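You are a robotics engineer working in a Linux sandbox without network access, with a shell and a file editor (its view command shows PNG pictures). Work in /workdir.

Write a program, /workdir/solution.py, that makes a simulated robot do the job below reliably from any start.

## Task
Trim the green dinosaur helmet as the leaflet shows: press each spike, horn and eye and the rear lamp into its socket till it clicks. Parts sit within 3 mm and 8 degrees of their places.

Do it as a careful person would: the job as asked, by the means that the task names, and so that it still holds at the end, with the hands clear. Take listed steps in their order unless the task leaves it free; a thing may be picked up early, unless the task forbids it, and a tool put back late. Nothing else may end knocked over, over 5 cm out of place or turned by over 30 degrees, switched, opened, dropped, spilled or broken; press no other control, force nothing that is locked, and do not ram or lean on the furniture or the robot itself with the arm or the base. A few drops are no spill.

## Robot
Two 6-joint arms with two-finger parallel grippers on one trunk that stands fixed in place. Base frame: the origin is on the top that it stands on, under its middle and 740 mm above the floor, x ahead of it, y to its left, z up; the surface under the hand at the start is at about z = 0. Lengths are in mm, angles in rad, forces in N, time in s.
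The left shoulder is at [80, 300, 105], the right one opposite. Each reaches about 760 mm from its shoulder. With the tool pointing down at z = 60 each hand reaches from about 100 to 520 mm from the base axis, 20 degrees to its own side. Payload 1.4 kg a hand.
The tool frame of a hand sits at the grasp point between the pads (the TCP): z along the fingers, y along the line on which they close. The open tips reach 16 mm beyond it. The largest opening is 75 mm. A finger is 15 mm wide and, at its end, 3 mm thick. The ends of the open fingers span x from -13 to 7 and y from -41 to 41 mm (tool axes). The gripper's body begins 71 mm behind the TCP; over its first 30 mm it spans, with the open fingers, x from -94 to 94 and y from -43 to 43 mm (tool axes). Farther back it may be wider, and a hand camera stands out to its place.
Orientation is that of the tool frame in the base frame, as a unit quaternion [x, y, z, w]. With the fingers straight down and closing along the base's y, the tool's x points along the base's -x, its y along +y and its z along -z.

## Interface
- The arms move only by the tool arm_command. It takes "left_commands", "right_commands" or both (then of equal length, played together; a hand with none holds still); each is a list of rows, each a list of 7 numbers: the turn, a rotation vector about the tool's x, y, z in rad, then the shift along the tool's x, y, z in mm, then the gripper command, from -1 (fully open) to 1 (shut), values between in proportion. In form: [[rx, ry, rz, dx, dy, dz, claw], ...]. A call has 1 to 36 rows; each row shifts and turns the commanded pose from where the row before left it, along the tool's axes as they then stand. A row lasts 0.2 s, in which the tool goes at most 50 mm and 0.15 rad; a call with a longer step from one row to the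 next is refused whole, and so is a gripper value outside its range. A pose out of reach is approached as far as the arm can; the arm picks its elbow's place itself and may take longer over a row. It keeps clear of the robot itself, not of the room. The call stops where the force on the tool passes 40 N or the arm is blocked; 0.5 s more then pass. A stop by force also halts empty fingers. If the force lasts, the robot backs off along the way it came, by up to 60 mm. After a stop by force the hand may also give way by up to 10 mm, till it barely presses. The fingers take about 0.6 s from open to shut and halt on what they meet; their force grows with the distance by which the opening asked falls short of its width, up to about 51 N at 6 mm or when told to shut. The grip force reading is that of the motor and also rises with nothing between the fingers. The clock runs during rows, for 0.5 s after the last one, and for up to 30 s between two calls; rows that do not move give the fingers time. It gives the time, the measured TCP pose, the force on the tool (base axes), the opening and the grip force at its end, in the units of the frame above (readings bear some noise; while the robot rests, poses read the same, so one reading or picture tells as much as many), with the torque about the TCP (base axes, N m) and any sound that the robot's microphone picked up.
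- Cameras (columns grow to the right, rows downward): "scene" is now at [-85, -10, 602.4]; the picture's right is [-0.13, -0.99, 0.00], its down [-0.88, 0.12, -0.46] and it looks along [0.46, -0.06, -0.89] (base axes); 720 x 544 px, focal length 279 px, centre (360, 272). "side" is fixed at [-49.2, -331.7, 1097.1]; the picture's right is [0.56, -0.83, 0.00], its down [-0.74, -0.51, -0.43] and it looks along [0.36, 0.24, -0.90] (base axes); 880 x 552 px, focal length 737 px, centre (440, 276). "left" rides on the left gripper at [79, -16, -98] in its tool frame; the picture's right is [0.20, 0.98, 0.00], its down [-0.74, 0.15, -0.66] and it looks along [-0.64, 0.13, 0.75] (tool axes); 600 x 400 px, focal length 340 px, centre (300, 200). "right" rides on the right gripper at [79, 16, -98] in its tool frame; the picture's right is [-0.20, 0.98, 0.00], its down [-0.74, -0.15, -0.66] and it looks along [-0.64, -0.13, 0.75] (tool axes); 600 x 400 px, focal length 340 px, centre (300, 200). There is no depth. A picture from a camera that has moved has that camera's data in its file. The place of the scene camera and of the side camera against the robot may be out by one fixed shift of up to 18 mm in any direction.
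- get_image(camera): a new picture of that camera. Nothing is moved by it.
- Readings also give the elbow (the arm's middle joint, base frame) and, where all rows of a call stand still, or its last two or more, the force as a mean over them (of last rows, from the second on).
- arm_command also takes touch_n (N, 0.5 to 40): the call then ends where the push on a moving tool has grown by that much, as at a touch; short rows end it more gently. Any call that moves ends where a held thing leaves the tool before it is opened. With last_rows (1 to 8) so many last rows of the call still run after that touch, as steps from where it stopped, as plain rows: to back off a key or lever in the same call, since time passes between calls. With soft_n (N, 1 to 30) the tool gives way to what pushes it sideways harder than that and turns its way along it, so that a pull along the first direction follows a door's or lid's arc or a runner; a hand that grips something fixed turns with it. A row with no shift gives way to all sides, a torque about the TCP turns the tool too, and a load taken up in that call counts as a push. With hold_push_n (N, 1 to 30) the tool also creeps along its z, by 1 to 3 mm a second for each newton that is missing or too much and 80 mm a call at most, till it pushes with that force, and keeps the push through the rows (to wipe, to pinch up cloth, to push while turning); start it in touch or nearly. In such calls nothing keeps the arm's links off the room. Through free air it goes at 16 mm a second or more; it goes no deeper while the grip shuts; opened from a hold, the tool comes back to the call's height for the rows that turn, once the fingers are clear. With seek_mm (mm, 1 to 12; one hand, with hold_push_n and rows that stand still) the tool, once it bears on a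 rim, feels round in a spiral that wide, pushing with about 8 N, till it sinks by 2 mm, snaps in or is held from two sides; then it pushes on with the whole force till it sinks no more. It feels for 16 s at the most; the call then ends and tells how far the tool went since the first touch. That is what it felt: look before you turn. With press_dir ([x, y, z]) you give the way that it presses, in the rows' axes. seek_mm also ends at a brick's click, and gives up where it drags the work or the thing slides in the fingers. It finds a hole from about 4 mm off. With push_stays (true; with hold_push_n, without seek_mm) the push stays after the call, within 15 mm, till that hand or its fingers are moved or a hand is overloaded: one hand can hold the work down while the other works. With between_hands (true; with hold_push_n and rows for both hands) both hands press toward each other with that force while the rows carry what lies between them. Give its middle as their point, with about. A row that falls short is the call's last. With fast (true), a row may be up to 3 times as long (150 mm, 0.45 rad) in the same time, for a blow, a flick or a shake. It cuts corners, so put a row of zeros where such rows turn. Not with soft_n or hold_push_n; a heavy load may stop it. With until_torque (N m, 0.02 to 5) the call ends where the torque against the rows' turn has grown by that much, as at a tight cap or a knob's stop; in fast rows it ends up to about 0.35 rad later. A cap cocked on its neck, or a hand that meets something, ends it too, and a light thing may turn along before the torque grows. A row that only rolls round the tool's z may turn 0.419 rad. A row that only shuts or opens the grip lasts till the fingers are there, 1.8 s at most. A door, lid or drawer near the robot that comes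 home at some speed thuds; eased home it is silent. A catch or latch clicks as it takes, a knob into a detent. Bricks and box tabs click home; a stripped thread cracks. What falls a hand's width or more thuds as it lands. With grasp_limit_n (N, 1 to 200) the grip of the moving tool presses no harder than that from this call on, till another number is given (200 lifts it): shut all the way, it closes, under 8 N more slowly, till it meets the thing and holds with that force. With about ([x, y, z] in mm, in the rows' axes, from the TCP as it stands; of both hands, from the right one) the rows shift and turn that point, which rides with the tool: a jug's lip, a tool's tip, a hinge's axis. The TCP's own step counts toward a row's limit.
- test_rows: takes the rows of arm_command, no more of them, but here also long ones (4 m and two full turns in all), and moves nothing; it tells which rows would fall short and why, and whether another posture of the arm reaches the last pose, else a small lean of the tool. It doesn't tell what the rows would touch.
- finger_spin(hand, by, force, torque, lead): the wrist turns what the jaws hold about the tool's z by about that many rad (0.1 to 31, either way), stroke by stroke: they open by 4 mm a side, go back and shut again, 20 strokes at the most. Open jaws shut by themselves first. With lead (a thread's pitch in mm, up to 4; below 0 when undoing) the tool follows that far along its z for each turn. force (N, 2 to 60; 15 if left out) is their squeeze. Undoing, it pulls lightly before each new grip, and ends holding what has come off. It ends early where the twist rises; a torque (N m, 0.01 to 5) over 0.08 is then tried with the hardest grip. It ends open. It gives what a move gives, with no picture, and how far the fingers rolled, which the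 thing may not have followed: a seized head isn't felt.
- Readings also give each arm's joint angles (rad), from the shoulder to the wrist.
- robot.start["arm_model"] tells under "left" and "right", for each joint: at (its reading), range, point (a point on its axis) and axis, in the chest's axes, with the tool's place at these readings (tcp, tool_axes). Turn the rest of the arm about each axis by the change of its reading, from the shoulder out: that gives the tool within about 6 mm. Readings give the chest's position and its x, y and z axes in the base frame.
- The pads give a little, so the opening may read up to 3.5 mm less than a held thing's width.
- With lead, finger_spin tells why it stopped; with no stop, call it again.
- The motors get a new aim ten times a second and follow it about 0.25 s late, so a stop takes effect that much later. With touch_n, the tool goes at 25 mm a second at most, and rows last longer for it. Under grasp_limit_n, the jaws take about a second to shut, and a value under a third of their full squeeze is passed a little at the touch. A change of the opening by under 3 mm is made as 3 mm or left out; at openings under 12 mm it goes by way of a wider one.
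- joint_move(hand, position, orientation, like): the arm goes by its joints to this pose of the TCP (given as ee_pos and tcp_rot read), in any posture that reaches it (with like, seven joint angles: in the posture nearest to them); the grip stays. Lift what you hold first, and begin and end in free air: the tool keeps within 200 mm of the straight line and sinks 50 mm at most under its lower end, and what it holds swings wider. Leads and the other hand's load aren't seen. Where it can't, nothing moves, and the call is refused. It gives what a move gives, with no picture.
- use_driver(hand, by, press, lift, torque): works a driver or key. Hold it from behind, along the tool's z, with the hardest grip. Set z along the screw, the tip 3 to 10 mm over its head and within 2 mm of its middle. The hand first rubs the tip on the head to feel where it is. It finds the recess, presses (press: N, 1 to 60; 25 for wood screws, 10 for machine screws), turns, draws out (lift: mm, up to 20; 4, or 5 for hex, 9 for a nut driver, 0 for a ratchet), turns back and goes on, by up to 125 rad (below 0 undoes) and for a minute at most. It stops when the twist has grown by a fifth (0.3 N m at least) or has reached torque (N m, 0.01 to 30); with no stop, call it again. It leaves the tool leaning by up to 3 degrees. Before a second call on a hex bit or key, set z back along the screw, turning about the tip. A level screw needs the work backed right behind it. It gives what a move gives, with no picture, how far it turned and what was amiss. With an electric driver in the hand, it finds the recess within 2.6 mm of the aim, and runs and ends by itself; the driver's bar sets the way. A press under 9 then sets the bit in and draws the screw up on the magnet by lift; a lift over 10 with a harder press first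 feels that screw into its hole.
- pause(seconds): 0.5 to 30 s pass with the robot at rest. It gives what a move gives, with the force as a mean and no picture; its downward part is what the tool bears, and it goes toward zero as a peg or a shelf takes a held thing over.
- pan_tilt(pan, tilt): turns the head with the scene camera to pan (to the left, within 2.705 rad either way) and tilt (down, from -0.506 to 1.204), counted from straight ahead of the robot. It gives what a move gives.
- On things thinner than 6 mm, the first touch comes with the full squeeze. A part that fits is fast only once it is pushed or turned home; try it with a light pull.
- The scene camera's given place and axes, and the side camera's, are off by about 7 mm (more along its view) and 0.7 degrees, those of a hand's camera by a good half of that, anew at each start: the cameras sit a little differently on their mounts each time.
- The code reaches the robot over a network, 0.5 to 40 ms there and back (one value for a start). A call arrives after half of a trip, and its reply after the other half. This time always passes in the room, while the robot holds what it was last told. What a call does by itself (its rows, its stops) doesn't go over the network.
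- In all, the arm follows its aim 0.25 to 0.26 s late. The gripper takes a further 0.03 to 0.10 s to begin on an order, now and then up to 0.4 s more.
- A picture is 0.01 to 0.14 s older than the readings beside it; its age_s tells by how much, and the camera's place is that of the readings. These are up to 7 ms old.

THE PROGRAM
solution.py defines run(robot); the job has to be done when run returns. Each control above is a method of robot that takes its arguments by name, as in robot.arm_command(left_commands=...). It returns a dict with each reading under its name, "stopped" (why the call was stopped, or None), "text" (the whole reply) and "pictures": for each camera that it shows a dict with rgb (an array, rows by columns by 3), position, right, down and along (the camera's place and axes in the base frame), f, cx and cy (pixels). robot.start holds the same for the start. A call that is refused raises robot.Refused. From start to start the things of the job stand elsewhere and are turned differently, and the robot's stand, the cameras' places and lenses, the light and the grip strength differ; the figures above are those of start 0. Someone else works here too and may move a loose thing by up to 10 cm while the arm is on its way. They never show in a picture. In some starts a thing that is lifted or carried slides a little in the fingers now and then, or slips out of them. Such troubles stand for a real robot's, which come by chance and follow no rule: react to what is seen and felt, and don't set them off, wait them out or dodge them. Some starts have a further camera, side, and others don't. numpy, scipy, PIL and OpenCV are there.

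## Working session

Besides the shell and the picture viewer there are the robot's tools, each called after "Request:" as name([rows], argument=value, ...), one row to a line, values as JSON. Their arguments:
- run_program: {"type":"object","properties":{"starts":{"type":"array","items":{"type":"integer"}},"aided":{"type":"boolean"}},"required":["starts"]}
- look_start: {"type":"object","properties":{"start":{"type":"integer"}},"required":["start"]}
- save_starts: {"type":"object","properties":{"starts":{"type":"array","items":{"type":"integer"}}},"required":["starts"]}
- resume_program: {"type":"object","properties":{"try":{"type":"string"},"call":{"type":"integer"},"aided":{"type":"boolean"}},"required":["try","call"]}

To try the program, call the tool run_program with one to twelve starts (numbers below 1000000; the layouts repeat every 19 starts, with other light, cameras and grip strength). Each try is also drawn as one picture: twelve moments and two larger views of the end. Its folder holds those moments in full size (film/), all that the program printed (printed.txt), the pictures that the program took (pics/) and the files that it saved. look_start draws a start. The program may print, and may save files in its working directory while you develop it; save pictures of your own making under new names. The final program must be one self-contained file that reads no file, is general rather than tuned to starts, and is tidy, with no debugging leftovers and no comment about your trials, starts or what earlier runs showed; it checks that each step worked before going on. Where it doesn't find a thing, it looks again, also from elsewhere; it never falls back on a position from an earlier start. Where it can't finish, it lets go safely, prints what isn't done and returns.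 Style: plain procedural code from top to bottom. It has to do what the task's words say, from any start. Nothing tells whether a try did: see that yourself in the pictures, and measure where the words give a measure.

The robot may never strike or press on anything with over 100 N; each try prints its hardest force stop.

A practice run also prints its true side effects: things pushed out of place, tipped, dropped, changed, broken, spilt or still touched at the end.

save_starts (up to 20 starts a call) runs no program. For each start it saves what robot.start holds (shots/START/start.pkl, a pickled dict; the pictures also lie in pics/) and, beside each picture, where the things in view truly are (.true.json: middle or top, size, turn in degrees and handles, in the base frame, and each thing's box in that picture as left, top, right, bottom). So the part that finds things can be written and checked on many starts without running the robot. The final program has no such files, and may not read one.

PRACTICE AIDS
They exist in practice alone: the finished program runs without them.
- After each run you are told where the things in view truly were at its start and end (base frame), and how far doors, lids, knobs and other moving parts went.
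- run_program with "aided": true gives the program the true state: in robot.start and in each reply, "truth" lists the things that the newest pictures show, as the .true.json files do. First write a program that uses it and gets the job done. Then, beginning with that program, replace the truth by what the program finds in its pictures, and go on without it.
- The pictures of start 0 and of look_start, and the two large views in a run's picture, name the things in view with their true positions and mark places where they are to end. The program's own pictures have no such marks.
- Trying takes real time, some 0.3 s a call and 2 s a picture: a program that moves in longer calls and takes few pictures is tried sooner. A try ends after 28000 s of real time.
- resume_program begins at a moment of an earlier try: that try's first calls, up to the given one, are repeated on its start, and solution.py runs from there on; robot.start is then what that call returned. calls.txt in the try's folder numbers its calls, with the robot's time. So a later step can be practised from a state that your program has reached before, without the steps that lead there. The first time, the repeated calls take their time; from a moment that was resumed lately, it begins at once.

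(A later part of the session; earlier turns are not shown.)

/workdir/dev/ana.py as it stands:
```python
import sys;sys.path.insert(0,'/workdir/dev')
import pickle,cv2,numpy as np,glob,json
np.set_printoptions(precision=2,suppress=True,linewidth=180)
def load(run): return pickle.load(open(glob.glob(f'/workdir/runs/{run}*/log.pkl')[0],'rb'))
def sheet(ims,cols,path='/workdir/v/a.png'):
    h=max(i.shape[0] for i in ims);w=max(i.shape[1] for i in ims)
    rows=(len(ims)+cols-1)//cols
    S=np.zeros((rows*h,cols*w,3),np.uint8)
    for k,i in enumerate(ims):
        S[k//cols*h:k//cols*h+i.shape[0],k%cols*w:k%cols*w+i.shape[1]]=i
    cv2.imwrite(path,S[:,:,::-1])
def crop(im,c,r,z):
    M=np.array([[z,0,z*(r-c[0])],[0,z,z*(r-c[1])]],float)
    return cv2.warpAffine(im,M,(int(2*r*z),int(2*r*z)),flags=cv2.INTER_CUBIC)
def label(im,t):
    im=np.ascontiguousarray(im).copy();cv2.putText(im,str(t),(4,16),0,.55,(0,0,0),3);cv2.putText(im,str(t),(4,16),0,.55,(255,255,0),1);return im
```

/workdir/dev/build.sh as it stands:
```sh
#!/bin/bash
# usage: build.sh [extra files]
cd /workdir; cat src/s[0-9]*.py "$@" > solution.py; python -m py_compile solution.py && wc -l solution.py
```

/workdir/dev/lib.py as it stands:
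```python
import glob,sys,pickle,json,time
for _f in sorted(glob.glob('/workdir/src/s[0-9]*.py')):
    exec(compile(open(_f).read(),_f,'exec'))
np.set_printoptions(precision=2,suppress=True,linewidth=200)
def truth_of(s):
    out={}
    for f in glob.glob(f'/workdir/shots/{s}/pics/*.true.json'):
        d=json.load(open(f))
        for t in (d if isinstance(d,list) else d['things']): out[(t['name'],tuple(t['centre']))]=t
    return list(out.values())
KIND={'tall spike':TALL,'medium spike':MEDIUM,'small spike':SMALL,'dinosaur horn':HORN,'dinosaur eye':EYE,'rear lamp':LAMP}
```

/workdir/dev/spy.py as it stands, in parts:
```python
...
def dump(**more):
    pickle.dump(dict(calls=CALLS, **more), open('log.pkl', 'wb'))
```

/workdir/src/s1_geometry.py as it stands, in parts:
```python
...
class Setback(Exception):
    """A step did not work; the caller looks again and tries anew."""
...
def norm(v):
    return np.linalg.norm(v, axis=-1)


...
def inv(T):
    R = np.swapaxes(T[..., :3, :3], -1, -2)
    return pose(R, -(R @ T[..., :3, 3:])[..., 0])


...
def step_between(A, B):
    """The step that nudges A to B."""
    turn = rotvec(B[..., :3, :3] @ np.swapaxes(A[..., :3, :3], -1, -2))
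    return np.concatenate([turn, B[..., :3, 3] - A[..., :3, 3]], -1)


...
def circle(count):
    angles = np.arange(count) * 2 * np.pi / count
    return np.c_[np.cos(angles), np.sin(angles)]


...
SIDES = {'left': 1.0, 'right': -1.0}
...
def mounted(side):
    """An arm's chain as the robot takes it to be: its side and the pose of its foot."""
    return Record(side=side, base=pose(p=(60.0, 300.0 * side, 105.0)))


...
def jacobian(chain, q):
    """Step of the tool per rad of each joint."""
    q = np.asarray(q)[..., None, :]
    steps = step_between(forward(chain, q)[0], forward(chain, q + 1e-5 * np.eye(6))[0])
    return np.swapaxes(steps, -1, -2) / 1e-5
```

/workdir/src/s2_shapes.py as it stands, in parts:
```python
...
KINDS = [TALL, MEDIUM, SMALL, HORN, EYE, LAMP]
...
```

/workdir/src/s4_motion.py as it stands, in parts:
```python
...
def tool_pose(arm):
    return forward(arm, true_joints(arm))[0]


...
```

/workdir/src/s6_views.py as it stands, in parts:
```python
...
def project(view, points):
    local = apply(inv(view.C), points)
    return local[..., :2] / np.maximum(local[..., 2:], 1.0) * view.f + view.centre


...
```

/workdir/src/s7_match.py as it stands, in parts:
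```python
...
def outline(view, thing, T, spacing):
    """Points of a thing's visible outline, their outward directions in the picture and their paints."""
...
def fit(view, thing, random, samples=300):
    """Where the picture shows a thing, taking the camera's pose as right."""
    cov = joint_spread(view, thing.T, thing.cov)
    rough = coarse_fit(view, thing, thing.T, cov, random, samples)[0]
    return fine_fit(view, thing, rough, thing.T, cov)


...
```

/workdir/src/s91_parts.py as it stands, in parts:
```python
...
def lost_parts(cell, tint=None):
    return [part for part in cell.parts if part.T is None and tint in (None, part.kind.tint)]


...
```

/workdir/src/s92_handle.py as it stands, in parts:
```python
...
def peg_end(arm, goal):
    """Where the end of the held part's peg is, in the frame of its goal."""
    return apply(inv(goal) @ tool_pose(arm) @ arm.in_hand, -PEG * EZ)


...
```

```bash
cd /workdir; df -h . | tail -1; du -sh runs; ls runs/010_start1 runs/010_start1/pics | head -20; cat > dev/trace.py <<'EOF'


import pickle, time, sys, traceback, os
np.set_printoptions(precision=1, suppress=True, linewidth=220, floatmode='fixed')
G_ = globals(); TR = Record(now=0.0, n=0, sends=[], cell=None, truth={}, t0=time.time(), last=None, fit=None, calls=0)
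os.makedirs('ov', exist_ok=True); LOG = open('trace.txt', 'w')
def log(*a): print(f'{TR.now:5.0f} #{TR.calls}', *a, file=LOG, flush=True)
class Spy:
    def __init__(s, r): s.r = r; s.Refused = r.Refused; s.start = r.start
    def __getattr__(s, n):
        def f(**k):
            r = getattr(s.r, n)(**k); TR.calls += 1
            if 'time' in r: TR.now = r['time']; TR.last = r
            if r.get('truth'): TR.truth = r['truth']
            if 'heard' in r.get('text', ''): log('HEARD', [l for l in r['text'].split('\n') if 'heard' in l])
            if r.get('stopped'): log('STOP', r['stopped'])
            return r
        return f
def wrap(name):
    def deco(fn):
        old = G_[name]; G_[name] = lambda *a, **k: fn(old, *a, **k)
    return deco
def overlay(view, things, tag):
    im = np.ascontiguousarray(view.rgb).copy()
    for th, T in things:
        for u in project(view, outline(view, th, T, 4.0)[0]):
            cv2.circle(im, tuple((u * 16).astype(int)), 12, (0, 255, 255) if th.shape[0].paint in ('purple', 'black') else (255, 0, 255), -1, cv2.LINE_AA, 4)
    TR.n += 1; cv2.imwrite(f'ov/{TR.n:03d}_{tag}.jpg', im[:, :, ::-1], [1, 90]); return f'ov{TR.n}'
def dstep(s): return f'{np.degrees(s[:3])}{s[3:]}'
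def snap(cell, name):
    keep = cell.robot, [a.sights for a in cell.arms], [k.grips for k in KINDS]; cell.robot = None
    for k in KINDS: k.grips = None
    try: pickle.dump(cell, open(name + '.pkl', 'wb'))
    finally:
        cell.robot = keep[0]
        for k, g in zip(KINDS, keep[2]): k.grips = g
@wrap('fit')
def _(old, *a, **k):
    TR.fit = old(*a, **k); return TR.fit
@wrap('send')
def _(old, cell, arm, aims, **k):
    q0, a0 = arm.q, arm.aim
    try: old(cell, arm, aims, **k)
    finally: TR.sends.append((TR.calls, arm.name, sys._getframe(3).f_code.co_name, sys._getframe(2).f_code.co_name, q0, a0, np.array(aims), arm.q, TR.last[arm.name + '_contact_force'], TR.last[arm.name + '_moment']))
@wrap('survey')
def _(old, cell):
    TR.cell = cell; old(cell); snap(cell, 'survey'); log('SURVEY', [p.kind.name for p in lost_parts(cell)], [len(t.holes) for t in cell.trays])
@wrap('look_at')
def _(old, cell, target, d, dist, arm=None):
    v = old(cell, target, d, dist, arm)
    if dist > 250: log('search', target)
    return v
@wrap('inspect')
def _(old, cell, part, *a):
    T = part.T; old(cell, part, *a); log('inspect', part.kind.name, part.T[:3, 3], f'tilt {np.degrees(np.arccos(min(part.T[2, 2], 1))):.0f}', 'moved', (part.T - T)[:3, 3])
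@wrap('examine')
def _(old, cell, kinds, views, pixel, part=None):
    g = old(cell, kinds, views, pixel, part); log(' examine', g.kind.name, f'{g.score:.2f}', g.T[:3, 3], overlay(views[0], [(g, g.T)], 'exam')); return g
@wrap('anchor')
def _(old, cell, arm, view, thing):
    T0, P0 = view.hand.T, thing.T; ok = old(cell, arm, view, thing); f = TR.fit
    if f.count: log(' anchor', thing.shape[0].paint, f'{f.score:.2f}/{f.count}', 'hand', dstep(step_between(T0, view.hand.T)), 'thing', dstep(step_between(P0, thing.T)) if hasattr(thing, 'kind') else '', overlay(view, [(thing, thing.T)], 'part') if hasattr(thing, 'kind') or not ok else '')
    view.anchored = thing
    return ok
@wrap('see_held')
def _(old, cell, arm, view):
    H = arm.in_hand
    try: old(cell, arm, view)
    finally: log(' held', f'{TR.fit.score:.2f}/{TR.fit.count} w{arm.opening:.1f}', 'change', dstep(step_between(H, arm.in_hand)), 'vs plan', dstep(step_between(inv(arm.held.kind.grips.T[arm.grip]), arm.in_hand)), overlay(view, [(t, t.T) for t in [arm.held] + ([view.anchored] if hasattr(view, 'anchored') else [])], 'held'))
def desc(p):
    g, st = p.part.kind.grips, p.station
    return f"{p.part.kind.name} {p.arm.name} w{g.width[p.grip]:.0f} p{np.degrees(g.pitch[p.grip]):.0f} c{g.cost[p.grip]:.1f} ->{'S' if st.socket else 'H' if st.holder else 'T'} {p.cost:.1f} {p.goal[:3, 3]}"
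@wrap('pick')
def _(old, cell, plan):
    snap(cell, f'c{TR.calls}'); log('PICK', desc(plan)); old(cell, plan)
@wrap('deliver')
def _(old, cell, plan):
    snap(cell, f'c{TR.calls}'); log('DELIVER', desc(plan)); old(cell, plan)
@wrap('bring_peg')
def _(old, cell, arm, goal, place, *a):
    old(cell, arm, goal, place, *a); log('  peg', np.asarray(place), '->', peg_end(arm, goal))
@wrap('push')
def _(old, cell, arm, T, point, up, forces):
    s = G_['send']
    def send_(cell, arm, aims):
        s(cell, arm, aims); F = np.array(TR.last[arm.name + '_contact_force']); d = step_between(T, tool_pose(arm))
        log('  push', f'F {F @ up:.1f} side {norm(F - up * (F @ up)):.1f} depth {d[3:] @ up:.1f} side {norm(np.cross(d[3:], up)):.1f} turn {np.degrees(norm(d[:3])):.1f} w{arm.opening:.1f}')
    G_['send'] = send_
    try: r = old(cell, arm, T, point, up, forces)
    finally: G_['send'] = s
    log('CLICK' if r else 'NOCLICK'); return r
_Setback_init = Setback.__init__
def _init(s, *a): Exception.__init__(s, *a); log('SETBACK', *a)
Setback.__init__ = _init
def print(*a, file=None, **k):
    import builtins
    if file is None: log('PRINT', *a)
    else: builtins.print(*a, file=file, **k)
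_run = run
def run(robot):
    import builtins
    try: _run(Spy(robot))
    except Exception: log(traceback.format_exc()); builtins.print(traceback.format_exc().split('\n')[-2])
    finally:
        pickle.dump(TR.sends, open('sends.pkl', 'wb'))
        builtins.print('real', round(time.time() - TR.t0), 'sim', round(TR.now), 'clicked', sum(bool(getattr(p, 'clicked', 0)) for p in TR.cell.parts))
EOF
dev/build.sh dev/trace.py
```

```text
/dev/vda        252G  2.5G   79G   3% /
520M	runs
runs/010_start1:
calls.txt
film
film.png
log.pkl
pics
printed.txt
solution.py

runs/010_start1/pics:
000_left.json
000_left.png
000_right.json
000_right.png
000_scene.json
000_scene.png
000_side.json
000_side.png
007_scene.json
007_scene.png
1885 solution.py
```

Request:
run_program(starts=[0,2,3], aided=true)

```text
start 0: the program ran to its end; ended at 1462 s after 971 calls; force stops 0; side effects: dino lamp is still touched; picture: runs/011_start0/film.png
truly, at the start (base frame, mm): small spike middle [209.0, 52.0, 6.0], turned -146.0 degrees; medium spike middle [483.0, -426.0, 6.0], turned -139.0 degrees; tall spike middle [408.0, 80.0, 33.0], turned -90.0 degrees; tall spike middle [333.0, -460.0, 33.0], turned -90.0 degrees; medium spike middle [229.0, 168.0, 6.0], turned -156.0 degrees; small spike middle [349.0, -539.0, 6.0], turned -91.0 degrees; dinosaur horn middle [351.0, 320.0, 25.0], turned -135.0 degrees; dinosaur horn middle [396.0, -596.0, 9.0], turned 42.0 degrees; dinosaur eye middle [460.0, 160.0, 16.0], turned -68.0 degrees; dinosaur eye middle [198.0, -202.0, 16.0], turned 125.0 degrees; rear lamp middle [585.0, 2.0, 15.0], turned -62.0 degrees; dinosaur helmet middle [370.0, -120.0, 78.0], turned -90.0 degrees; leaflet middle [643.0, -367.0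, 133.0], turned -96.0 degrees
truly, at the end (base frame, mm): small spike middle [441.0, -119.0, 130.0], turned -87.0 degrees; medium spike middle [483.0, -426.0, 6.0], turned -139.0 degrees; tall spike middle [280.0, -418.0, 13.0], turned 52.0 degrees; tall spike middle [342.0, -121.0, 154.0], turned -89.0 degrees; medium spike middle [533.0, -232.0, 6.0], turned -53.0 degrees; small spike middle [208.0, -126.0, 6.0], turned 169.0 degrees; dinosaur horn middle [330.0, -66.0, 133.0], turned 70.0 degrees; dinosaur horn middle [441.0, 561.0, 10.0], turned -45.0 degrees; dinosaur eye middle [282.0, -78.0, 93.0], turned -19.0 degrees; dinosaur eye middle [284.0, -167.0, 93.0], turned -177.0 degrees; rear lamp middle [323.0, 471.0, 304.0], turned 33.0 degrees; leaflet middle [643.0, -367.0, 133.0], turned -96.0 degrees; dinosaur helmet middle [372.0, -121.0, 78.0], turned -89.0 degrees
real 1931 sim 1462 clicked 5

start 2: the program ran to its end; ended at 941 s after 526 calls; force stops 0; side effects: dino eye2 is still touched; dino lamp is still touched; picture: runs/011_start2/film.png
truly, at the start (base frame, mm): small spike middle [249.0, 74.0, 6.0], turned -63.0 degrees; medium spike middle [161.0, -540.0, 6.0], turned -161.0 degrees; tall spike middle [408.0, 30.0, 33.0], turned -90.0 degrees; tall spike middle [333.0, -510.0, 33.0], turned -90.0 degrees; medium spike middle [153.0, -28.0, 6.0], turned -78.0 degrees; small spike middle [482.0, -360.0, 6.0], turned 32.0 degrees; dinosaur horn middle [459.0, -37.0, 25.0], turned 67.0 degrees; dinosaur horn middle [322.0, -304.0, 25.0], turned 46.0 degrees; dinosaur eye middle [237.0, 193.0, 16.0], turned -53.0 degrees; dinosaur eye middle [463.0, -463.0, 16.0], turned 20.0 degrees; rear lamp middle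 [504.0, 190.0, 15.0], turned -45.0 degrees; dinosaur helmet middle [370.0, -170.0, 78.0], turned -90.0 degrees; leaflet middle [615.0, -446.0, 133.0], turned -91.0 degrees
truly, at the end (base frame, mm): small spike middle [410.0, 29.0, 26.0], turned -31.0 degrees; medium spike middle [161.0, -540.0, 6.0], turned -161.0 degrees; tall spike middle [376.0, -171.0, 157.0], turned -89.0 degrees; tall spike middle [340.0, -171.0, 154.0], turned -89.0 degrees; medium spike middle [173.0, -399.0, 13.0], turned 64.0 degrees; small spike middle [471.0, -426.0, 6.0], turned 41.0 degrees; dinosaur horn middle [224.0, 94.0, 10.0], turned 27.0 degrees; dinosaur horn middle [322.0, -304.0, 25.0], turned 46.0 degrees; dinosaur eye middle [249.0, 10.0, 13.0], turned -152.0 degrees; dinosaur eye middle [315.0, -483.0, 321.0], turned -47.0 degrees; rear lamp middle [325.0, 474.0, 314.0], turned 33.0 degrees; leaflet middle [615.0, -446.0, 133.0], turned -91.0 degrees; dinosaur helmet middle [370.0, -171.0, 78.0], turned -90.0 degrees
real 1440 sim 942 clicked 2

start 3: the program ran to its end; ended at 712 s after 342 calls; force stops 0; side effects: dino spike5 on the floor; picture: runs/011_start3/film.png
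truly, at the start (base frame, mm): small spike middle [221.0, 59.0, 6.0], turned -177.0 degrees; medium spike middle [150.0, -227.0, 6.0], turned 62.0 degrees; tall spike middle [358.0, 30.0, 33.0], turned -90.0 degrees; tall spike middle [283.0, -510.0, 33.0], turned -90.0 degrees; medium spike middle [179.0, 13.0, 6.0], turned 81.0 degrees; small spike middle [365.0, -313.0, 6.0], turned -168.0 degrees; dinosaur horn middle [536.0, 80.0, 25.0], turned 178.0 degrees; dinosaur horn middle [161.0, -473.0, 25.0], turned 123.0 degrees; dinosaur eye middle [90.0, -53.0, 16.0], turned 40.0 degrees; dinosaur eye middle [282.0, -315.0, 16.0], turned -45.0 degrees; rear lamp middle [394.0, -32.0, 15.0], turned -162.0 degrees; dinosaur helmet middle [320.0, -170.0, 78.0], turned -90.0 degrees; leaflet middle [553.0, -517.0, 133.0], turned -105.0 degrees
truly, at the end (base frame, mm): small spike middle [221.0, 59.0, 6.0], turned -177.0 degrees; medium spike middle [150.0, -227.0, 6.0], turned 62.0 degrees; tall spike middle [327.0, -170.0, 157.0], turned -90.0 degrees; tall spike middle [291.0, -170.0, 154.0], turned -89.0 degrees; medium spike middle [-937.0, -199.0, -727.0], turned -89.0 degrees; small spike middle [365.0, -313.0, 6.0], turned -168.0 degrees; dinosaur horn middle [536.0, 80.0, 25.0], turned 178.0 degrees; dinosaur horn middle [161.0, -473.0, 25.0], turned 123.0 degrees; dinosaur eye middle [90.0, -53.0, 16.0], turned 40.0 degrees; dinosaur eye middle [282.0, -315.0, 16.0], turned -45.0 degrees; rear lamp middle [394.0, -32.0, 15.0], turned -162.0 degrees
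<run_path>.Setback: a pose is out of reach
real 845 sim 712 clicked 2
```

```bash
cd /workdir; grep -v examine runs/011_start3/trace.txt | cut -c1-190 | head -120
```

```text
  115 #48 SURVEY [] [4, 3]
  149 #52 inspect tall spike [343.6  28.9  17.9] tilt 0 moved [-0.4  0.3  0.4]
  149 #52 PICK tall spike right w12 p20 c0.0 ->S 0.1 [ 309.7 -169.6  143.8]
  160 #55  anchor purple 0.71/79 hand [ 0.0 -0.2 -0.0][ 0.5 -0.5  1.5] thing [-0.3  0.4 -1.2][-0.2  0.6 -0.1] ov21
  161 #57  anchor purple 0.67/86 hand [ 0.3 -0.1  0.6][-0.1  0.1 -0.1] thing [-0.3 -0.3 -0.9][-0.2 -0.1  0.0] ov22
  164 #61  held 0.68/44 w11.0 change [-0.3  0.8  0.2][-0.1 -0.3 -2.4] vs plan [-0.3  1.1  0.2][-0.5 -0.3 -2.7] ov23
  164 #61 DELIVER tall spike right w12 p20 c0.0 ->S 0.0 [ 309.7 -169.6  143.8]
  167 #63  anchor green 0.59/198 hand [0.1 0.0 0.1][-0.4  0.2 -0.1] thing  
  167 #63  held 0.73/45 w11.0 change [ 0.1 -0.2  0.0][-0.1  0.0  0.1] vs plan [-0.2  0.9  0.2][-0.7 -0.3 -2.6] ov24
  168 #64   peg [0.0 0.0 6.0] -> [-1.2 -0.6  5.7]
  168 #65  anchor green 0.58/189 hand [ 0.1 -0.1 -0.0][-0.0  0.1  0.4] thing  
  168 #65  held 0.71/45 w11.0 change [-0.0 -0.8 -0.0][-0.1  0.0 -0.1] vs plan [-0.2  0.1  0.2][-0.8 -0.2 -2.8] ov25
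  169 #66   peg [0.0 0.0 2.0] -> [-0.7  0.1  0.8]
  170 #67   peg [ 0.0  0.0 -7.5] -> [-0.8  0.2 -3.2]
  171 #68   peg [-0.8  0.2  6.0] -> [-1.5  0.1  4.6]
  172 #69   peg [0.5 0.0 2.0] -> [0.1 0.2 0.7]
  173 #70   peg [ 0.5  0.0 -7.5] -> [-0.9  0.4 -3.4]
  174 #71   peg [-0.9  0.4  6.0] -> [-1.9 -1.2  3.9]
  175 #72   peg [ 1.0 -0.5  2.0] -> [ 0.2  0.1 -0.5]
  176 #73   peg [ 1.0 -0.5 -7.5] -> [-0.1  0.4 -3.4]
  177 #74   peg [-0.1  0.4  6.0] -> [-1.9 -0.4  4.7]
  177 #75   peg [ 1.0 -1.0  2.0] -> [ 0.2 -1.0  1.4]
  178 #76   peg [ 1.0 -1.0 -7.5] -> [-0.8 -0.5 -3.4]
  179 #77   peg [-0.8 -0.5  6.0] -> [-2.3 -1.6  3.4]
  180 #78   peg [ 1.5 -0.5  2.0] -> [ 1.7 -1.3  0.5]
  181 #79   peg [ 1.5 -0.5 -7.5] -> [ 1.2  1.0 -8.3]
  182 #80   push F 7.4 side 0.5 depth -2.4 side 1.3 turn 0.5 w11.0
  183 #81   push F 12.3 side 0.4 depth -3.7 side 1.5 turn 0.6 w11.0
  184 #82   push F 15.2 side 1.5 depth -4.3 side 2.0 turn 0.7 w11.0
  186 #83 HEARD ['heard: snap']
  186 #83   push F 18.9 side 1.0 depth -5.8 side 2.0 turn 0.9 w11.0
  187 #84   push F -1.4 side 0.6 depth -2.8 side 0.8 turn 0.2 w11.0
  187 #84 CLICK
  197 #90 inspect tall spike [ 262.6 -509.3   17.8] tilt 1 moved [-3.8 -0.0  0.2]
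  197 #90 PICK tall spike right w12 p20 c0.0 ->S 0.1 [ 277.9 -169.4  141.2]
  201 #92  anchor purple 0.67/79 hand [-0.0  0.2 -0.1][-2.4 -0.4 -1.2] thing [ 0.2  0.6 -1.0][2.0 0.5 0.1] ov27
  202 #94  anchor purple 0.65/85 hand [ 0.1 -0.0  0.3][-0.6 -1.0 -0.2] thing [-0.2  0.1 -0.5][0.3 0.4 0.0] ov28
  206 #98  held 0.67/46 w11.0 change [-0.1  0.1  0.6][ 0.1 -0.2 -0.4] vs plan [-0.1 -0.0  0.6][-1.2 -0.2 -0.9] ov29
  206 #98 DELIVER tall spike right w12 p20 c0.0 ->S 0.1 [ 277.9 -169.4  141.2]
  210 #100  anchor green 0.61/210 hand [ 0.2 -0.1 -0.0][1.0 0.7 0.8] thing  
  210 #100  held 0.58/44 w11.0 change [-0.4 -0.4 -0.4][ 0.0  0.2 -0.2] vs plan [-0.5 -0.4  0.2][-1.1  0.1 -1.1] ov30
  211 #101   peg [0.0 0.0 6.0] -> [-1.4 -1.9  3.9]
  211 #102  anchor green 0.60/202 hand [-0.1 -0.0  0.1][-0.0  0.3  0.4] thing  
  211 #102  held 0.64/45 w11.0 change [ 0.3 -0.4  0.4][-0.1 -0.1 -0.0] vs plan [-0.2 -0.8  0.6][-1.2 -0.1 -1.1] ov31
  212 #103   peg [0.0 0.0 2.0] -> [-2.2 -0.7  1.4]
  213 #104   peg [ 0.0  0.0 -7.5] -> [-3.0 -1.4 -3.6]
  214 #105   peg [-3.0 -1.4  6.0] -> [-5.2 -2.4  2.8]
  215 #106   peg [0.0 0.0 2.0] -> [-0.9  0.2  0.5]
  216 #107   peg [ 0.0  0.0 -7.5] -> [-0.9 -0.3 -3.1]
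  217 #108   peg [-0.9 -0.3  6.0] -> [-2.5 -2.0  3.6]
  218 #109   peg [0.5 0.5 2.0] -> [-0.2  0.4  1.1]
  219 #110   peg [ 0.5  0.5 -7.5] -> [-0.9 -1.6 -3.1]
  220 #111   peg [-0.9 -1.6  6.0] -> [-3.0 -2.9  3.4]
  221 #112   peg [1.0 0.5 2.0] -> [ 0.7 -0.3  1.9]
  222 #113   peg [ 1.0  0.5 -7.5] -> [-0.9 -0.5 -3.1]
  223 #114   peg [-0.9 -0.5  6.0] -> [-2.5 -1.9  4.6]
  224 #115   peg [1.0 0.5 2.0] -> [0.0 0.8 1.6]
  225 #116   peg [ 1.0  0.5 -7.5] -> [ 0.3 -0.7 -3.1]
  226 #117   peg [ 0.3 -0.7  6.0] -> [-1.9 -2.1  3.9]
  226 #118   peg [1.0 1.0 2.0] -> [0.2 0.3 0.7]
  228 #119   peg [ 1.0  1.0 -7.5] -> [-0.2 -1.2 -3.6]
  228 #120   peg [-0.2 -1.2  6.0] -> [-2.3 -3.3  6.4]
  230 #121   peg [0.5 1.5 2.0] -> [-1.6  1.3  0.3]
  231 #122   peg [ 0.5  1.5 -7.5] -> [-1.2 -0.3 -3.6]
  232 #123   peg [-1.2 -0.3  6.0] -> [-4.4 -2.8  4.4]
  232 #124   peg [1.0 1.5 2.0] -> [-0.5  0.6  0.0]
  234 #125   peg [ 1.0  1.5 -7.5] -> [ 0.2  0.5 -3.2]
  234 #126   peg [0.2 0.5 6.0] -> [-0.6 -1.1  4.1]
  235 #127   peg [1.5 1.0 2.0] -> [0.7 1.0 0.8]
  236 #128   peg [ 1.5  1.0 -7.5] -> [ 0.4  0.0 -3.9]
  237 #129   peg [0.4 0.0 6.0] -> [-1.4 -1.1  3.8]
  238 #130   peg [0.5 2.0 2.0] -> [ 0.6  1.5 -0.4]
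  239 #131   peg [ 0.0  0.0 10.0] -> [-1.6 -1.6  9.2]
  239 #131 SETBACK the peg did not find its hole
  239 #131 PRINT Trying again: the peg did not find its hole
  239 #131 DELIVER tall spike right w12 p20 c0.0 ->S 0.1 [ 277.9 -169.4  141.2]
  240 #133  anchor green 0.60/210 hand [0.2 0.0 0.1][-1.4  0.4  0.7] thing  
  240 #133  held 0.61/46 w11.0 change [-0.0  0.5 -0.4][0.1 0.0 0.0] vs plan [-0.2 -0.3  0.2][-1.1 -0.0 -1.1] ov32
  242 #134   peg [0.0 0.0 6.0] -> [-1.2 -1.4  6.2]
  242 #135  anchor green 0.61/205 hand [0.0 0.0 0.1][-0.2  0.3  0.0] thing  
  242 #135  held 0.64/46 w11.0 change [ 0.2 -0.5  0.3][-0.0 -0.1 -0.1] vs plan [-0.0 -0.8  0.4][-1.2 -0.1 -1.2] ov33
  242 #136   peg [0.0 0.0 2.0] -> [-1.8 -0.9  0.8]
  244 #137   peg [ 0.0  0.0 -7.5] -> [-2.7 -2.1 -3.7]
  244 #138   peg [-2.7 -2.1  6.0] -> [-5.3 -3.9  3.2]
  246 #139   peg [0.0 0.0 2.0] -> [-0.1  0.0  2.7]
  247 #140   peg [ 0.0  0.0 -7.5] -> [-1.1 -1.0 -3.1]
  248 #141   peg [-1.1 -1.0  6.0] -> [-2.9 -3.0  3.4]
  248 #142   peg [0.5 0.5 2.0] -> [1.8 1.1 3.9]
  250 #143   peg [ 0.5  0.5 -7.5] -> [-0.7  0.0 -3.7]
  250 #144   peg [-0.7  0.0  6.0] -> [-2.3 -1.0  3.6]
  251 #145   peg [1.0 0.5 2.0] -> [ 0.1  0.2 -0.3]
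  252 #146   peg [ 1.0  0.5 -7.5] -> [-0.9 -0.4 -3.1]
  253 #147   peg [-0.9 -0.4  6.0] -> [-2.6 -2.2  4.4]
  254 #148   peg [1.0 0.5 2.0] -> [ 0.5 -0.3  0.9]
  255 #149   peg [ 1.0  0.5 -7.5] -> [-0.9 -1.1 -3.5]
  256 #150   peg [-0.9 -1.1  6.0] -> [-2.9 -3.6  6.1]
  257 #151   peg [1.5 0.5 2.0] -> [-0.3 -0.3  0.9]
  258 #152   peg [ 1.5  0.5 -7.5] -> [-0.7 -2.0 -3.7]
  259 #153   peg [-0.7 -2.0  6.0] -> [-4.2 -4.9  4.4]
  260 #154   peg [1.0 1.0 2.0] -> [-0.4  1.6  2.1]
  261 #155   peg [ 1.0  1.0 -7.5] -> [-1.0 -0.2 -3.2]
  262 #156   peg [-1.0 -0.2  6.0] -> [-2.6 -1.4  4.9]
  263 #157   peg [1.5 0.5 2.0] -> [-0.3 -0.4  0.3]
  264 #158   peg [ 1.5  0.5 -7.5] -> [-0.7 -0.4 -3.3]
  265 #159   peg [-0.7 -0.4  6.0] -> [-2.1 -2.2  4.2]
  266 #160   peg [1.5 0.5 2.0] -> [2.9 1.0 3.7]
  267 #161   peg [ 1.5  0.5 -7.5] -> [ 1.4  0.2 -4.8]
  268 #162   push F 7.8 side 0.1 depth -2.2 side 1.8 turn 0.5 w11.0
  269 #163   push F 13.4 side 1.7 depth -3.6 side 2.3 turn 0.7 w11.0
  270 #164   push F 16.3 side 1.0 depth -5.7 side 2.4 turn 0.9 w11.0
  271 #165 HEARD ['heard: snap']
  271 #165   push F 18.9 side 1.3 depth -7.4 side 3.2 turn 1.1 w11.0
  273 #166   push F 2.7 side 1.2 depth -2.7 side 1.0 turn 0.4 w11.0
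  273 #166 CLICK
  295 #173 inspect medium spike [172.8   5.6   6.0] tilt 90 moved [-0.6 -0.1 -0.4]
  295 #173 PICK medium spike left w27 p-45 c2.0 ->H 5.2 [269.6 100.4  16.7]
  305 #175  anchor orange 0.78/70 hand [-0.1  0.0 -0.1][-1.2 -0.3 -0.1] thing [0.5 0.2 0.0][1.2 0.1 0.0] ov35
  306 #177  anchor orange 0.75/65 hand [ 0.1 -0.0  0.0][-0.1  0.2  0.2] thing [-0.1  0.0 -0.1][ 0.1 -0.1 -0.0] ov36
  310 #181  held 0.72/41 w26.4 change [-0.4 -0.1  0.1][ 0.7 -0.2 -1.2] vs plan [-0.4 -0.4  0.1][-0.9 -0.2 -0.8] ov37
  310 #181 DELIVER medium spike left w27 p-45 c2.0 ->H 4.7 [269.6 100.4  16.7]
```

```bash
cd /workdir; cat > dev/l1.py <<'EOF'
from lib import *
for s in (0,2,3):
    S=pickle.load(open(f'/workdir/runs/011_start{s}/sends.pkl','rb'))
    for name in SIDES:
        R=[r for r in S if r[1]==name and r[3]=='follow' and r[2] in('glide','travel')]
        out=[]
        for j in range(6):
            o=[]
            for sg in (1,-1):
                L=[np.degrees(r[6][-1][j]-r[7][j]) for r in R if len(r[6])>1 and sg*(r[6][-1][j]-r[7][j])>0 and (sg*(r[7][j]-r[4][j])>0.002) and r[2]=='glide']
                o.append(f'{np.median(L):+.2f}~{1.48*np.median(abs(L-np.median(L))):.2f}' if L else '-')
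            out.append('/'.join(o))
        print(s,name[0],len(R),*out)
S=pickle.load(open(f'/workdir/runs/011_start3/sends.pkl','rb'))
for r in S:
    if 101<=r[0]<=118: print(r[0],'move',np.degrees(r[7]-r[4]),'lag',np.degrees(r[6][-1]-r[7]),r[8])
# stiffness
X=[];Y=[]
for s in (0,2,3):
    for r in pickle.load(open(f'/workdir/runs/011_start{s}/sends.pkl','rb')):
        if 'send_' in r[2:4] or 'push' in r[2:4]:
            X.append(r[6][-1]-r[7]);Y.append(-jacobian(mounted(SIDES[r[1]]),r[7]).T@np.r_[np.array(r[9])*1000,r[8]]/1000)
X,Y=np.array(X),np.array(Y);print(len(X),[(round(np.polyfit(X[:,j],Y[:,j],1)[0],1),round(np.corrcoef(X[:,j],Y[:,j])[0,1],3)) for j in range(6)])
EOF
cd dev; python l1.py | sed 's/np.float64//g'
```

```text
0 l 181 +0.12~0.08/-0.22~0.17 +1.08~0.17/-0.55~0.18 +1.01~0.24/-0.50~0.19 +0.15~0.13/-0.92~0.26 +0.37~0.15/-0.37~0.17 +0.12~0.07/-0.44~0.20
0 r 545 +0.09~0.05/-0.54~0.16 +0.52~0.24/-0.70~0.43 +1.15~0.43/-0.56~0.32 +0.33~0.23/-0.85~0.36 +0.26~0.13/-0.45~0.14 +0.20~0.12/-0.56~0.17
2 l 77 +0.33~0.06/-0.16~0.10 +0.51~0.20/-0.88~0.40 +0.56~0.21/-0.51~0.29 +0.73~0.12/-0.41~0.21 +0.36~0.25/-0.33~0.14 +0.63~0.10/-0.12~0.08
2 r 293 +0.26~0.15/-0.13~0.06 +1.13~0.35/-0.33~0.30 +0.36~0.39/-1.67~0.57 +0.88~0.33/-0.38~0.39 +0.27~0.15/-0.28~0.15 +0.48~0.19/-0.18~0.10
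3 l 33 -/-0.05~0.05 +0.68~0.18/-0.37~0.05 +0.30~0.18/-0.76~0.25 +0.71~0.05/-0.31~0.38 -/-0.32~0.25 -/-0.28~0.10
3 r 154 +0.22~0.14/-0.28~0.18 +0.71~0.23/-0.25~0.19 +0.83~0.44/-1.06~0.19 +0.55~0.29/-0.75~0.54 +0.39~0.16/-0.32~0.15 +0.37~0.21/-0.18~0.11
101 move [-0.16  0.67  1.55 -0.82  0.24  0.67] lag [-0.15  0.55  0.19 -0.71  0.26  0.07] [0.2, -0.6, 0.3]
103 move [-0.34 -0.64  1.18 -1.24 -0.93 -1.14] lag [-0.45  0.01 -0.09 -0.41 -0.44 -0.31] [-0.6, 1.2, 1.8]
104 move [-0.3  -0.15  1.21 -1.06 -0.31 -0.8 ] lag [-0.51  1.21  0.96 -1.59 -0.23  0.13] [-2.6, 0.2, 4.5]
105 move [ 0.7   0.26 -1.66  2.28  0.64  1.3 ] lag [ 0.07  0.53 -1.18  0.63  0.31  0.3 ] [1.0, -0.4, 0.3]
106 move [-0.52  0.54  0.1  -1.25 -0.41 -0.67] lag [-0.33  0.56 -0.84 -0.38 -0.35 -0.14] [-0.5, 0.0, -0.7]
107 move [-0.24 -0.86  1.55 -1.48 -0.11 -0.28] lag [-0.45  0.07  0.97 -1.14 -0.39 -0.22] [-0.5, 0.9, 4.4]
108 move [ 0.44  0.78 -2.22  2.71  0.48  0.7 ] lag [ 0.24  0.55 -1.    0.49  0.28  0.41] [-1.2, -2.2, -1.3]
109 move [-0.39  0.19  0.43 -1.21 -0.57 -0.6 ] lag [-0.13  0.6   0.38 -0.44 -0.15  0.06] [-0.2, 0.7, 1.3]
110 move [-0.38 -0.87  1.65 -1.22 -0.02 -0.05] lag [-0.12  0.13  0.99 -1.46  0.62  0.11] [-2.0, 1.0, 4.6]
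111 move [ 0.31  0.28 -1.76  2.26  0.12  0.43] lag [ 0.41  0.73 -1.17  0.64  0.64  0.36] [-1.0, -0.8, -0.5]
112 move [ 0.24  0.7  -0.11 -0.81  0.49  0.03] lag [ 0.1   0.56 -0.56 -0.71  0.12  0.34] [0.2, -0.4, 1.0]
113 move [-0.34 -0.99  1.94 -1.66 -0.6  -0.62] lag [-0.42  0.2   0.86 -1.29 -0.32 -0.16] [-0.9, 0.0, 1.5]
114 move [ 0.49  0.68 -2.36  2.84  0.44  0.81] lag [ 0.25  0.53 -0.76  0.29  0.4   0.37] [-0.2, -0.5, -1.5]
115 move [-0.42  0.34  0.4  -1.24 -0.59 -0.49] lag [-0.13  0.54  0.57 -0.64 -0.03 -0.14] [-0.3, 0.2, 0.6]
116 move [-0.2  -0.8   1.78 -1.61  0.25 -0.4 ] lag [-0.3  -0.    1.04 -1.28  0.48 -0.05] [-1.7, 0.3, 4.2]
117 move [ 0.4   0.38 -1.96  2.5   0.2   0.55] lag [ 0.19  0.76 -1.1   0.54  0.43  0.44] [0.0, -0.6, -0.5]
118 move [-0.01  0.3   0.55 -1.16 -0.01  0.03] lag [ 0.2   0.75  0.15 -0.37  0.44  0.49] [-0.4, -0.5, 0.2]
65 [((76.4), (0.962)), ((76.7), (0.954)), ((71.8), (0.943)), ((9.9), (0.815)), ((10.8), (0.959)), ((1.5), (0.167))]
```

```bash
cd /workdir; grep -v -E "examine|  peg|  push|PRINT" runs/011_start3/trace.txt | cut -c1-170 | sed -n '33,200p' | head -70
```

```text
  295 #173 PICK medium spike left w27 p-45 c2.0 ->H 5.2 [269.6 100.4  16.7]
  305 #175  anchor orange 0.78/70 hand [-0.1  0.0 -0.1][-1.2 -0.3 -0.1] thing [0.5 0.2 0.0][1.2 0.1 0.0] ov35
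  306 #177  anchor orange 0.75/65 hand [ 0.1 -0.0  0.0][-0.1  0.2  0.2] thing [-0.1  0.0 -0.1][ 0.1 -0.1 -0.0] ov36
  310 #181  held 0.72/41 w26.4 change [-0.4 -0.1  0.1][ 0.7 -0.2 -1.2] vs plan [-0.4 -0.4  0.1][-0.9 -0.2 -0.8] ov37
  310 #181 DELIVER medium spike left w27 p-45 c2.0 ->H 4.7 [269.6 100.4  16.7]
  321 #183  anchor blue 0.81/317 hand [-0.2 -0.3 -0.1][-0.8  0.3  1.0] thing  
  321 #183  held 0.66/40 w26.4 change [ 0.3  0.2 -0.3][-0.1  0.1  0.7] vs plan [-0.1 -0.2 -0.2][-1.1 -0.1 -0.1] ov38
  322 #185  anchor blue 0.81/313 hand [-0.0 -0.0  0.0][ 0.1  0.2 -0.1] thing  
  322 #185  held 0.65/40 w26.4 change [ 0.0  0.0 -0.1][-0.1  0.0  0.2] vs plan [-0.1 -0.2 -0.3][-1.2 -0.1  0.0] ov39
  327 #190 PICK medium spike right w12 p10 c0.0 ->S 0.2 [ 248.0 -169.1  130.6]
  340 #193  anchor orange 0.77/68 hand [-0.3 -0.1 -0.1][ 1.4 -1.9 -1.9] thing [-0.6  0.5 -0.1][-1.0  1.6  0.1] ov40
  341 #195  anchor orange 0.74/73 hand [ 0.2 -0.1  0.1][ 0.5 -0.2  1.8] thing [-0.3  0.0 -0.1][-0.2  0.3 -0.1] ov41
  345 #199  held 0.78/36 w11.0 change [-0.3  0.1 -0.1][ 0.3  0.1 -0.9] vs plan [-0.3  0.3 -0.1][-0.1  0.1  0.1] ov42
  345 #199 DELIVER medium spike right w12 p10 c0.0 ->S 0.2 [ 248.0 -169.1  130.6]
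  349 #201  anchor green 0.59/224 hand [ 0.0 -0.1 -0.1][-0.6  1.0  0.9] thing  
  349 #201  held 0.76/36 w11.0 change [0.6 0.1 0.7][-0.6 -0.5  1.1] vs plan [0.3 0.4 0.6][-0.7 -0.4  1.2] ov43
  350 #203  anchor green 0.60/224 hand [-0.0 -0.1  0.0][0.2 0.2 0.3] thing  
  350 #203  held 0.76/35 w11.0 change [-0.2  0.2 -0.2][-0.1  0.0  0.1] vs plan [0.0 0.6 0.4][-0.7 -0.4  1.4] ov44
  360 #212 NOCLICK
  362 #213 HEARD ['heard: thud']
  363 #214 HEARD ['heard: thud, thud']
  372 #218 inspect medium spike [ 123.5 -232.6    5.8] tilt 90 moved [-1.8 -1.5 -0.3]
  372 #218 SETBACK no way to grip the medium spike
  372 #218 SETBACK no way to grip the medium spike
  372 #218 SETBACK no way to grip the medium spike
  372 #218 SETBACK no way to grip the medium spike
  372 #218 SETBACK no way to grip the medium spike
  372 #218 SETBACK no way to grip the medium spike
  396 #226 inspect small spike [212.3  55.5   5.9] tilt 91 moved [-0.8  0.7 -0.6]
  396 #226 PICK small spike right w27 p55 c2.2 ->H 5.8 [ 268.1 -510.6   17.4]
  411 #229  anchor yellow 0.58/47 hand [ 0.2 -0.5 -0.1][ 4.0 -0.6  4.2] thing [0.0 0.5 0.0][-2.9  0.6 -0.3] ov47
  412 #231  anchor yellow 0.55/48 hand [-0.0  0.0 -0.1][ 0.0  0.2 -0.7] thing [0.2 0.1 0.3][-0.0 -0.1  0.1] ov48
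  414 #233 SETBACK the right hand does not hold the small spike squarely
  414 #233 SETBACK the right hand does not hold the small spike squarely
  439 #245 SETBACK a small spike is not where it was
  439 #245 SETBACK no free way for the right arm
  439 #245 SETBACK no free way for the right arm
  439 #245 SETBACK no free way for the right arm
  439 #245 SETBACK no free way for the right arm
  487 #252 inspect horn [ 143.5 -470.3   13.2] tilt 0 moved [-1.0  0.5  2.0]
  487 #252 PICK horn right w19 p0 c0.0 ->S 0.4 [ 268.1 -216.6  123.7]
  492 #255  anchor cream 0.37/49 hand [0.0 0.0 0.0][0.0 0.0 0.0] thing [0.0 0.0 0.0][0.0 0.0 0.0] ov52
  492 #255 SETBACK the horn is not where it was
  503 #260 inspect horn [ 145.4 -470.6   13.6] tilt 1 moved [ 1.9 -0.3  0.4]
  503 #260 PICK horn right w19 p20 c0.0 ->S 0.8 [ 268.1 -216.6  123.7]
  506 #262  anchor cream 0.79/47 hand [-0.1  0.2  0.0][ 0.1  0.7 -2.4] thing [ 0.8 -0.8 -0.4][-0.5 -0.8  0.2] ov54
  531 #268  anchor cream 0.81/85 hand [ 0.2 -0.0 -0.1][ 0.3 -1.0  1.4] thing [-0.9  0.3  1.8][-0.0  0.3 -0.2] ov55
  538 #270 SETBACK the right hand does not hold the horn squarely
  538 #270 SETBACK the right hand does not hold the horn squarely
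  549 #276 inspect horn [ 143.5 -469.6   12.3] tilt 1 moved [29.0 21.9 -5.9]
  549 #276 PICK horn right w19 p35 c0.4 ->S 1.0 [ 268.8 -122.0  123.7]
  552 #278  anchor cream 0.90/23 hand [0.0 0.0 0.0][0.0 0.0 0.0] thing [0.0 0.0 0.0][0.0 0.0 0.0] ov57
  552 #278 SETBACK the horn is not where it was
  558 #283 inspect horn [ 142.3 -469.9   12.6] tilt 2 moved [-1.2 -0.3  0.3]
  558 #283 PICK horn right w19 p40 c0.2 ->S 0.9 [ 268.1 -216.6  123.7]
  561 #286 SETBACK the horn is not where it was
  568 #291 inspect horn [ 142.4 -470.0   12.6] tilt 2 moved [ 0.0 -0.1 -0.0]
  568 #291 PICK horn right w19 p30 c0.0 ->S 1.0 [ 268.1 -216.6  123.7]
  573 #294 SETBACK the horn is not where it was
  585 #301 inspect horn [ 145.8 -470.9   11.1] tilt 1 moved [ 3.4 -0.9 -1.5]
  585 #301 PICK horn right w19 p15 c0.0 ->S 0.6 [ 268.1 -216.6  123.7]
  591 #303 SETBACK the horn is not where it was
  618 #308 SETBACK a eye is not where it was
  623 #311 search [ 265.0 -360.0   24.0]
  628 #314 search [ 235.0 -345.0   24.0]
  633 #317 search [ 310.0 -360.0   24.0]
  636 #319 SETBACK a place is out of sight of both hands
  638 #321 search [ 355.0 -360.0   24.0]
  644 #322 SETBACK a place is out of sight of both hands
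  648 #325 search [ 370.0 -345.0   24.0]
```

```bash
cd /workdir; sed -n '/#203  anchor/,/#214/p' runs/011_start3/trace.txt | cut -c1-120; grep -E "examine" runs/011_start3/trace.txt | sed -n '19,40p' | cut -c1-100; cat > dev/ov.py <<'EOF'
import sys;sys.path.insert(0,'/workdir/dev')
from ana import *
# usage: ov.py run_dir n1 n2 ... [full]
d=glob.glob(f'/workdir/runs/{sys.argv[1]}*')[0] if '_' not in sys.argv[1] else '/workdir/runs/'+sys.argv[1].replace('_','_start');ims=[];full='full' in sys.argv
for n in sys.argv[2:]:
    if n=='full': continue
    if '_' in n: d='/workdir/runs/'+n.replace('_','_start');continue
    f=glob.glob(f'{d}/ov/{int(n):03d}_*')[0];im=cv2.imread(f)[:,:,::-1]
    ims.append(label(im if full else im[60:360,150:450],n))
sheet(ims,2 if full else 4)
EOF
python dev/ov.py 011_3 44 47 48 49 52 54 55 57
```

```text
  350 #203  anchor green 0.60/224 hand [-0.0 -0.1  0.0][0.2 0.2 0.3] thing  
  350 #203  held 0.76/35 w11.0 change [-0.2  0.2 -0.2][-0.1  0.0  0.1] vs plan [0.0 0.6 0.4][-0.7 -0.4  1.4] ov44
  351 #204   peg [0.0 0.0 2.0] -> [-1.9 -1.3  1.3]
  352 #205   peg [ 0.0  0.0 -7.5] -> [-1.4 -0.8 -5.4]
  354 #206   push F 17.8 side 0.8 depth 2.8 side 2.1 turn 0.7 w11.0
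  355 #207   push F 21.8 side 1.9 depth 2.5 side 2.7 turn 0.9 w11.0
  356 #208   push F 24.8 side 3.4 depth 2.2 side 3.2 turn 1.1 w11.0
  357 #209   push F 28.4 side 1.5 depth 0.7 side 5.2 turn 1.2 w11.0
  358 #210   push F 33.8 side 2.7 depth 0.2 side 5.8 turn 1.4 w11.0
  359 #211   push F 34.6 side 2.1 depth -0.2 side 6.1 turn 1.5 w11.0
  360 #212   push F 7.6 side 0.4 depth 4.3 side 1.3 turn 1.1 w11.0
  360 #212 NOCLICK
  362 #213 HEARD ['heard: thud']
  363 #214 HEARD ['heard: thud, thud']
  115 #48  examine lamp 0.63 [380.1 -33.7  10.0] ov19
  149 #52  examine tall spike 0.70 [343.3  28.9  17.6] ov20
  197 #90  examine tall spike 0.64 [ 262.6 -509.3   17.8] ov26
  295 #173  examine medium spike 0.77 [172.8   5.6   6.0] ov34
  372 #218  examine medium spike 0.71 [ 123.5 -232.6    5.8] ov45
  396 #226  examine small spike 0.69 [212.3  55.5   5.9] ov46
  439 #245  examine small spike 0.05 [166.7  26.6  13.5] ov49
  439 #245  examine small spike 0.67 [212.3  54.6   5.7] ov50
  487 #252  examine horn 0.78 [ 143.5 -470.3   13.2] ov51
  503 #260  examine horn 0.87 [ 146.4 -470.5   12.1] ov53
  549 #276  examine horn 0.88 [ 143.5 -469.6   12.3] ov56
  558 #283  examine horn 0.89 [ 142.2 -469.8   11.4] ov58
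  568 #291  examine horn 0.92 [ 142.6 -470.0   11.0] ov59
  585 #301  examine horn 0.90 [ 145.8 -470.9   11.1] ov60
  618 #308  examine eye 0.00 [ 266.4 -312.6   11.0] ov61
  618 #308  examine horn 0.55 [  62.6 -406.5    9.4] ov62
  648 #325  examine eye 0.61 [ 267.4 -316.0   11.0] ov63
  678 #330  examine eye 0.76 [ 266.8 -313.8   11.3] ov64
  708 #336  examine eye 0.00 [ 266.8 -314.1   11.0] ov65
```

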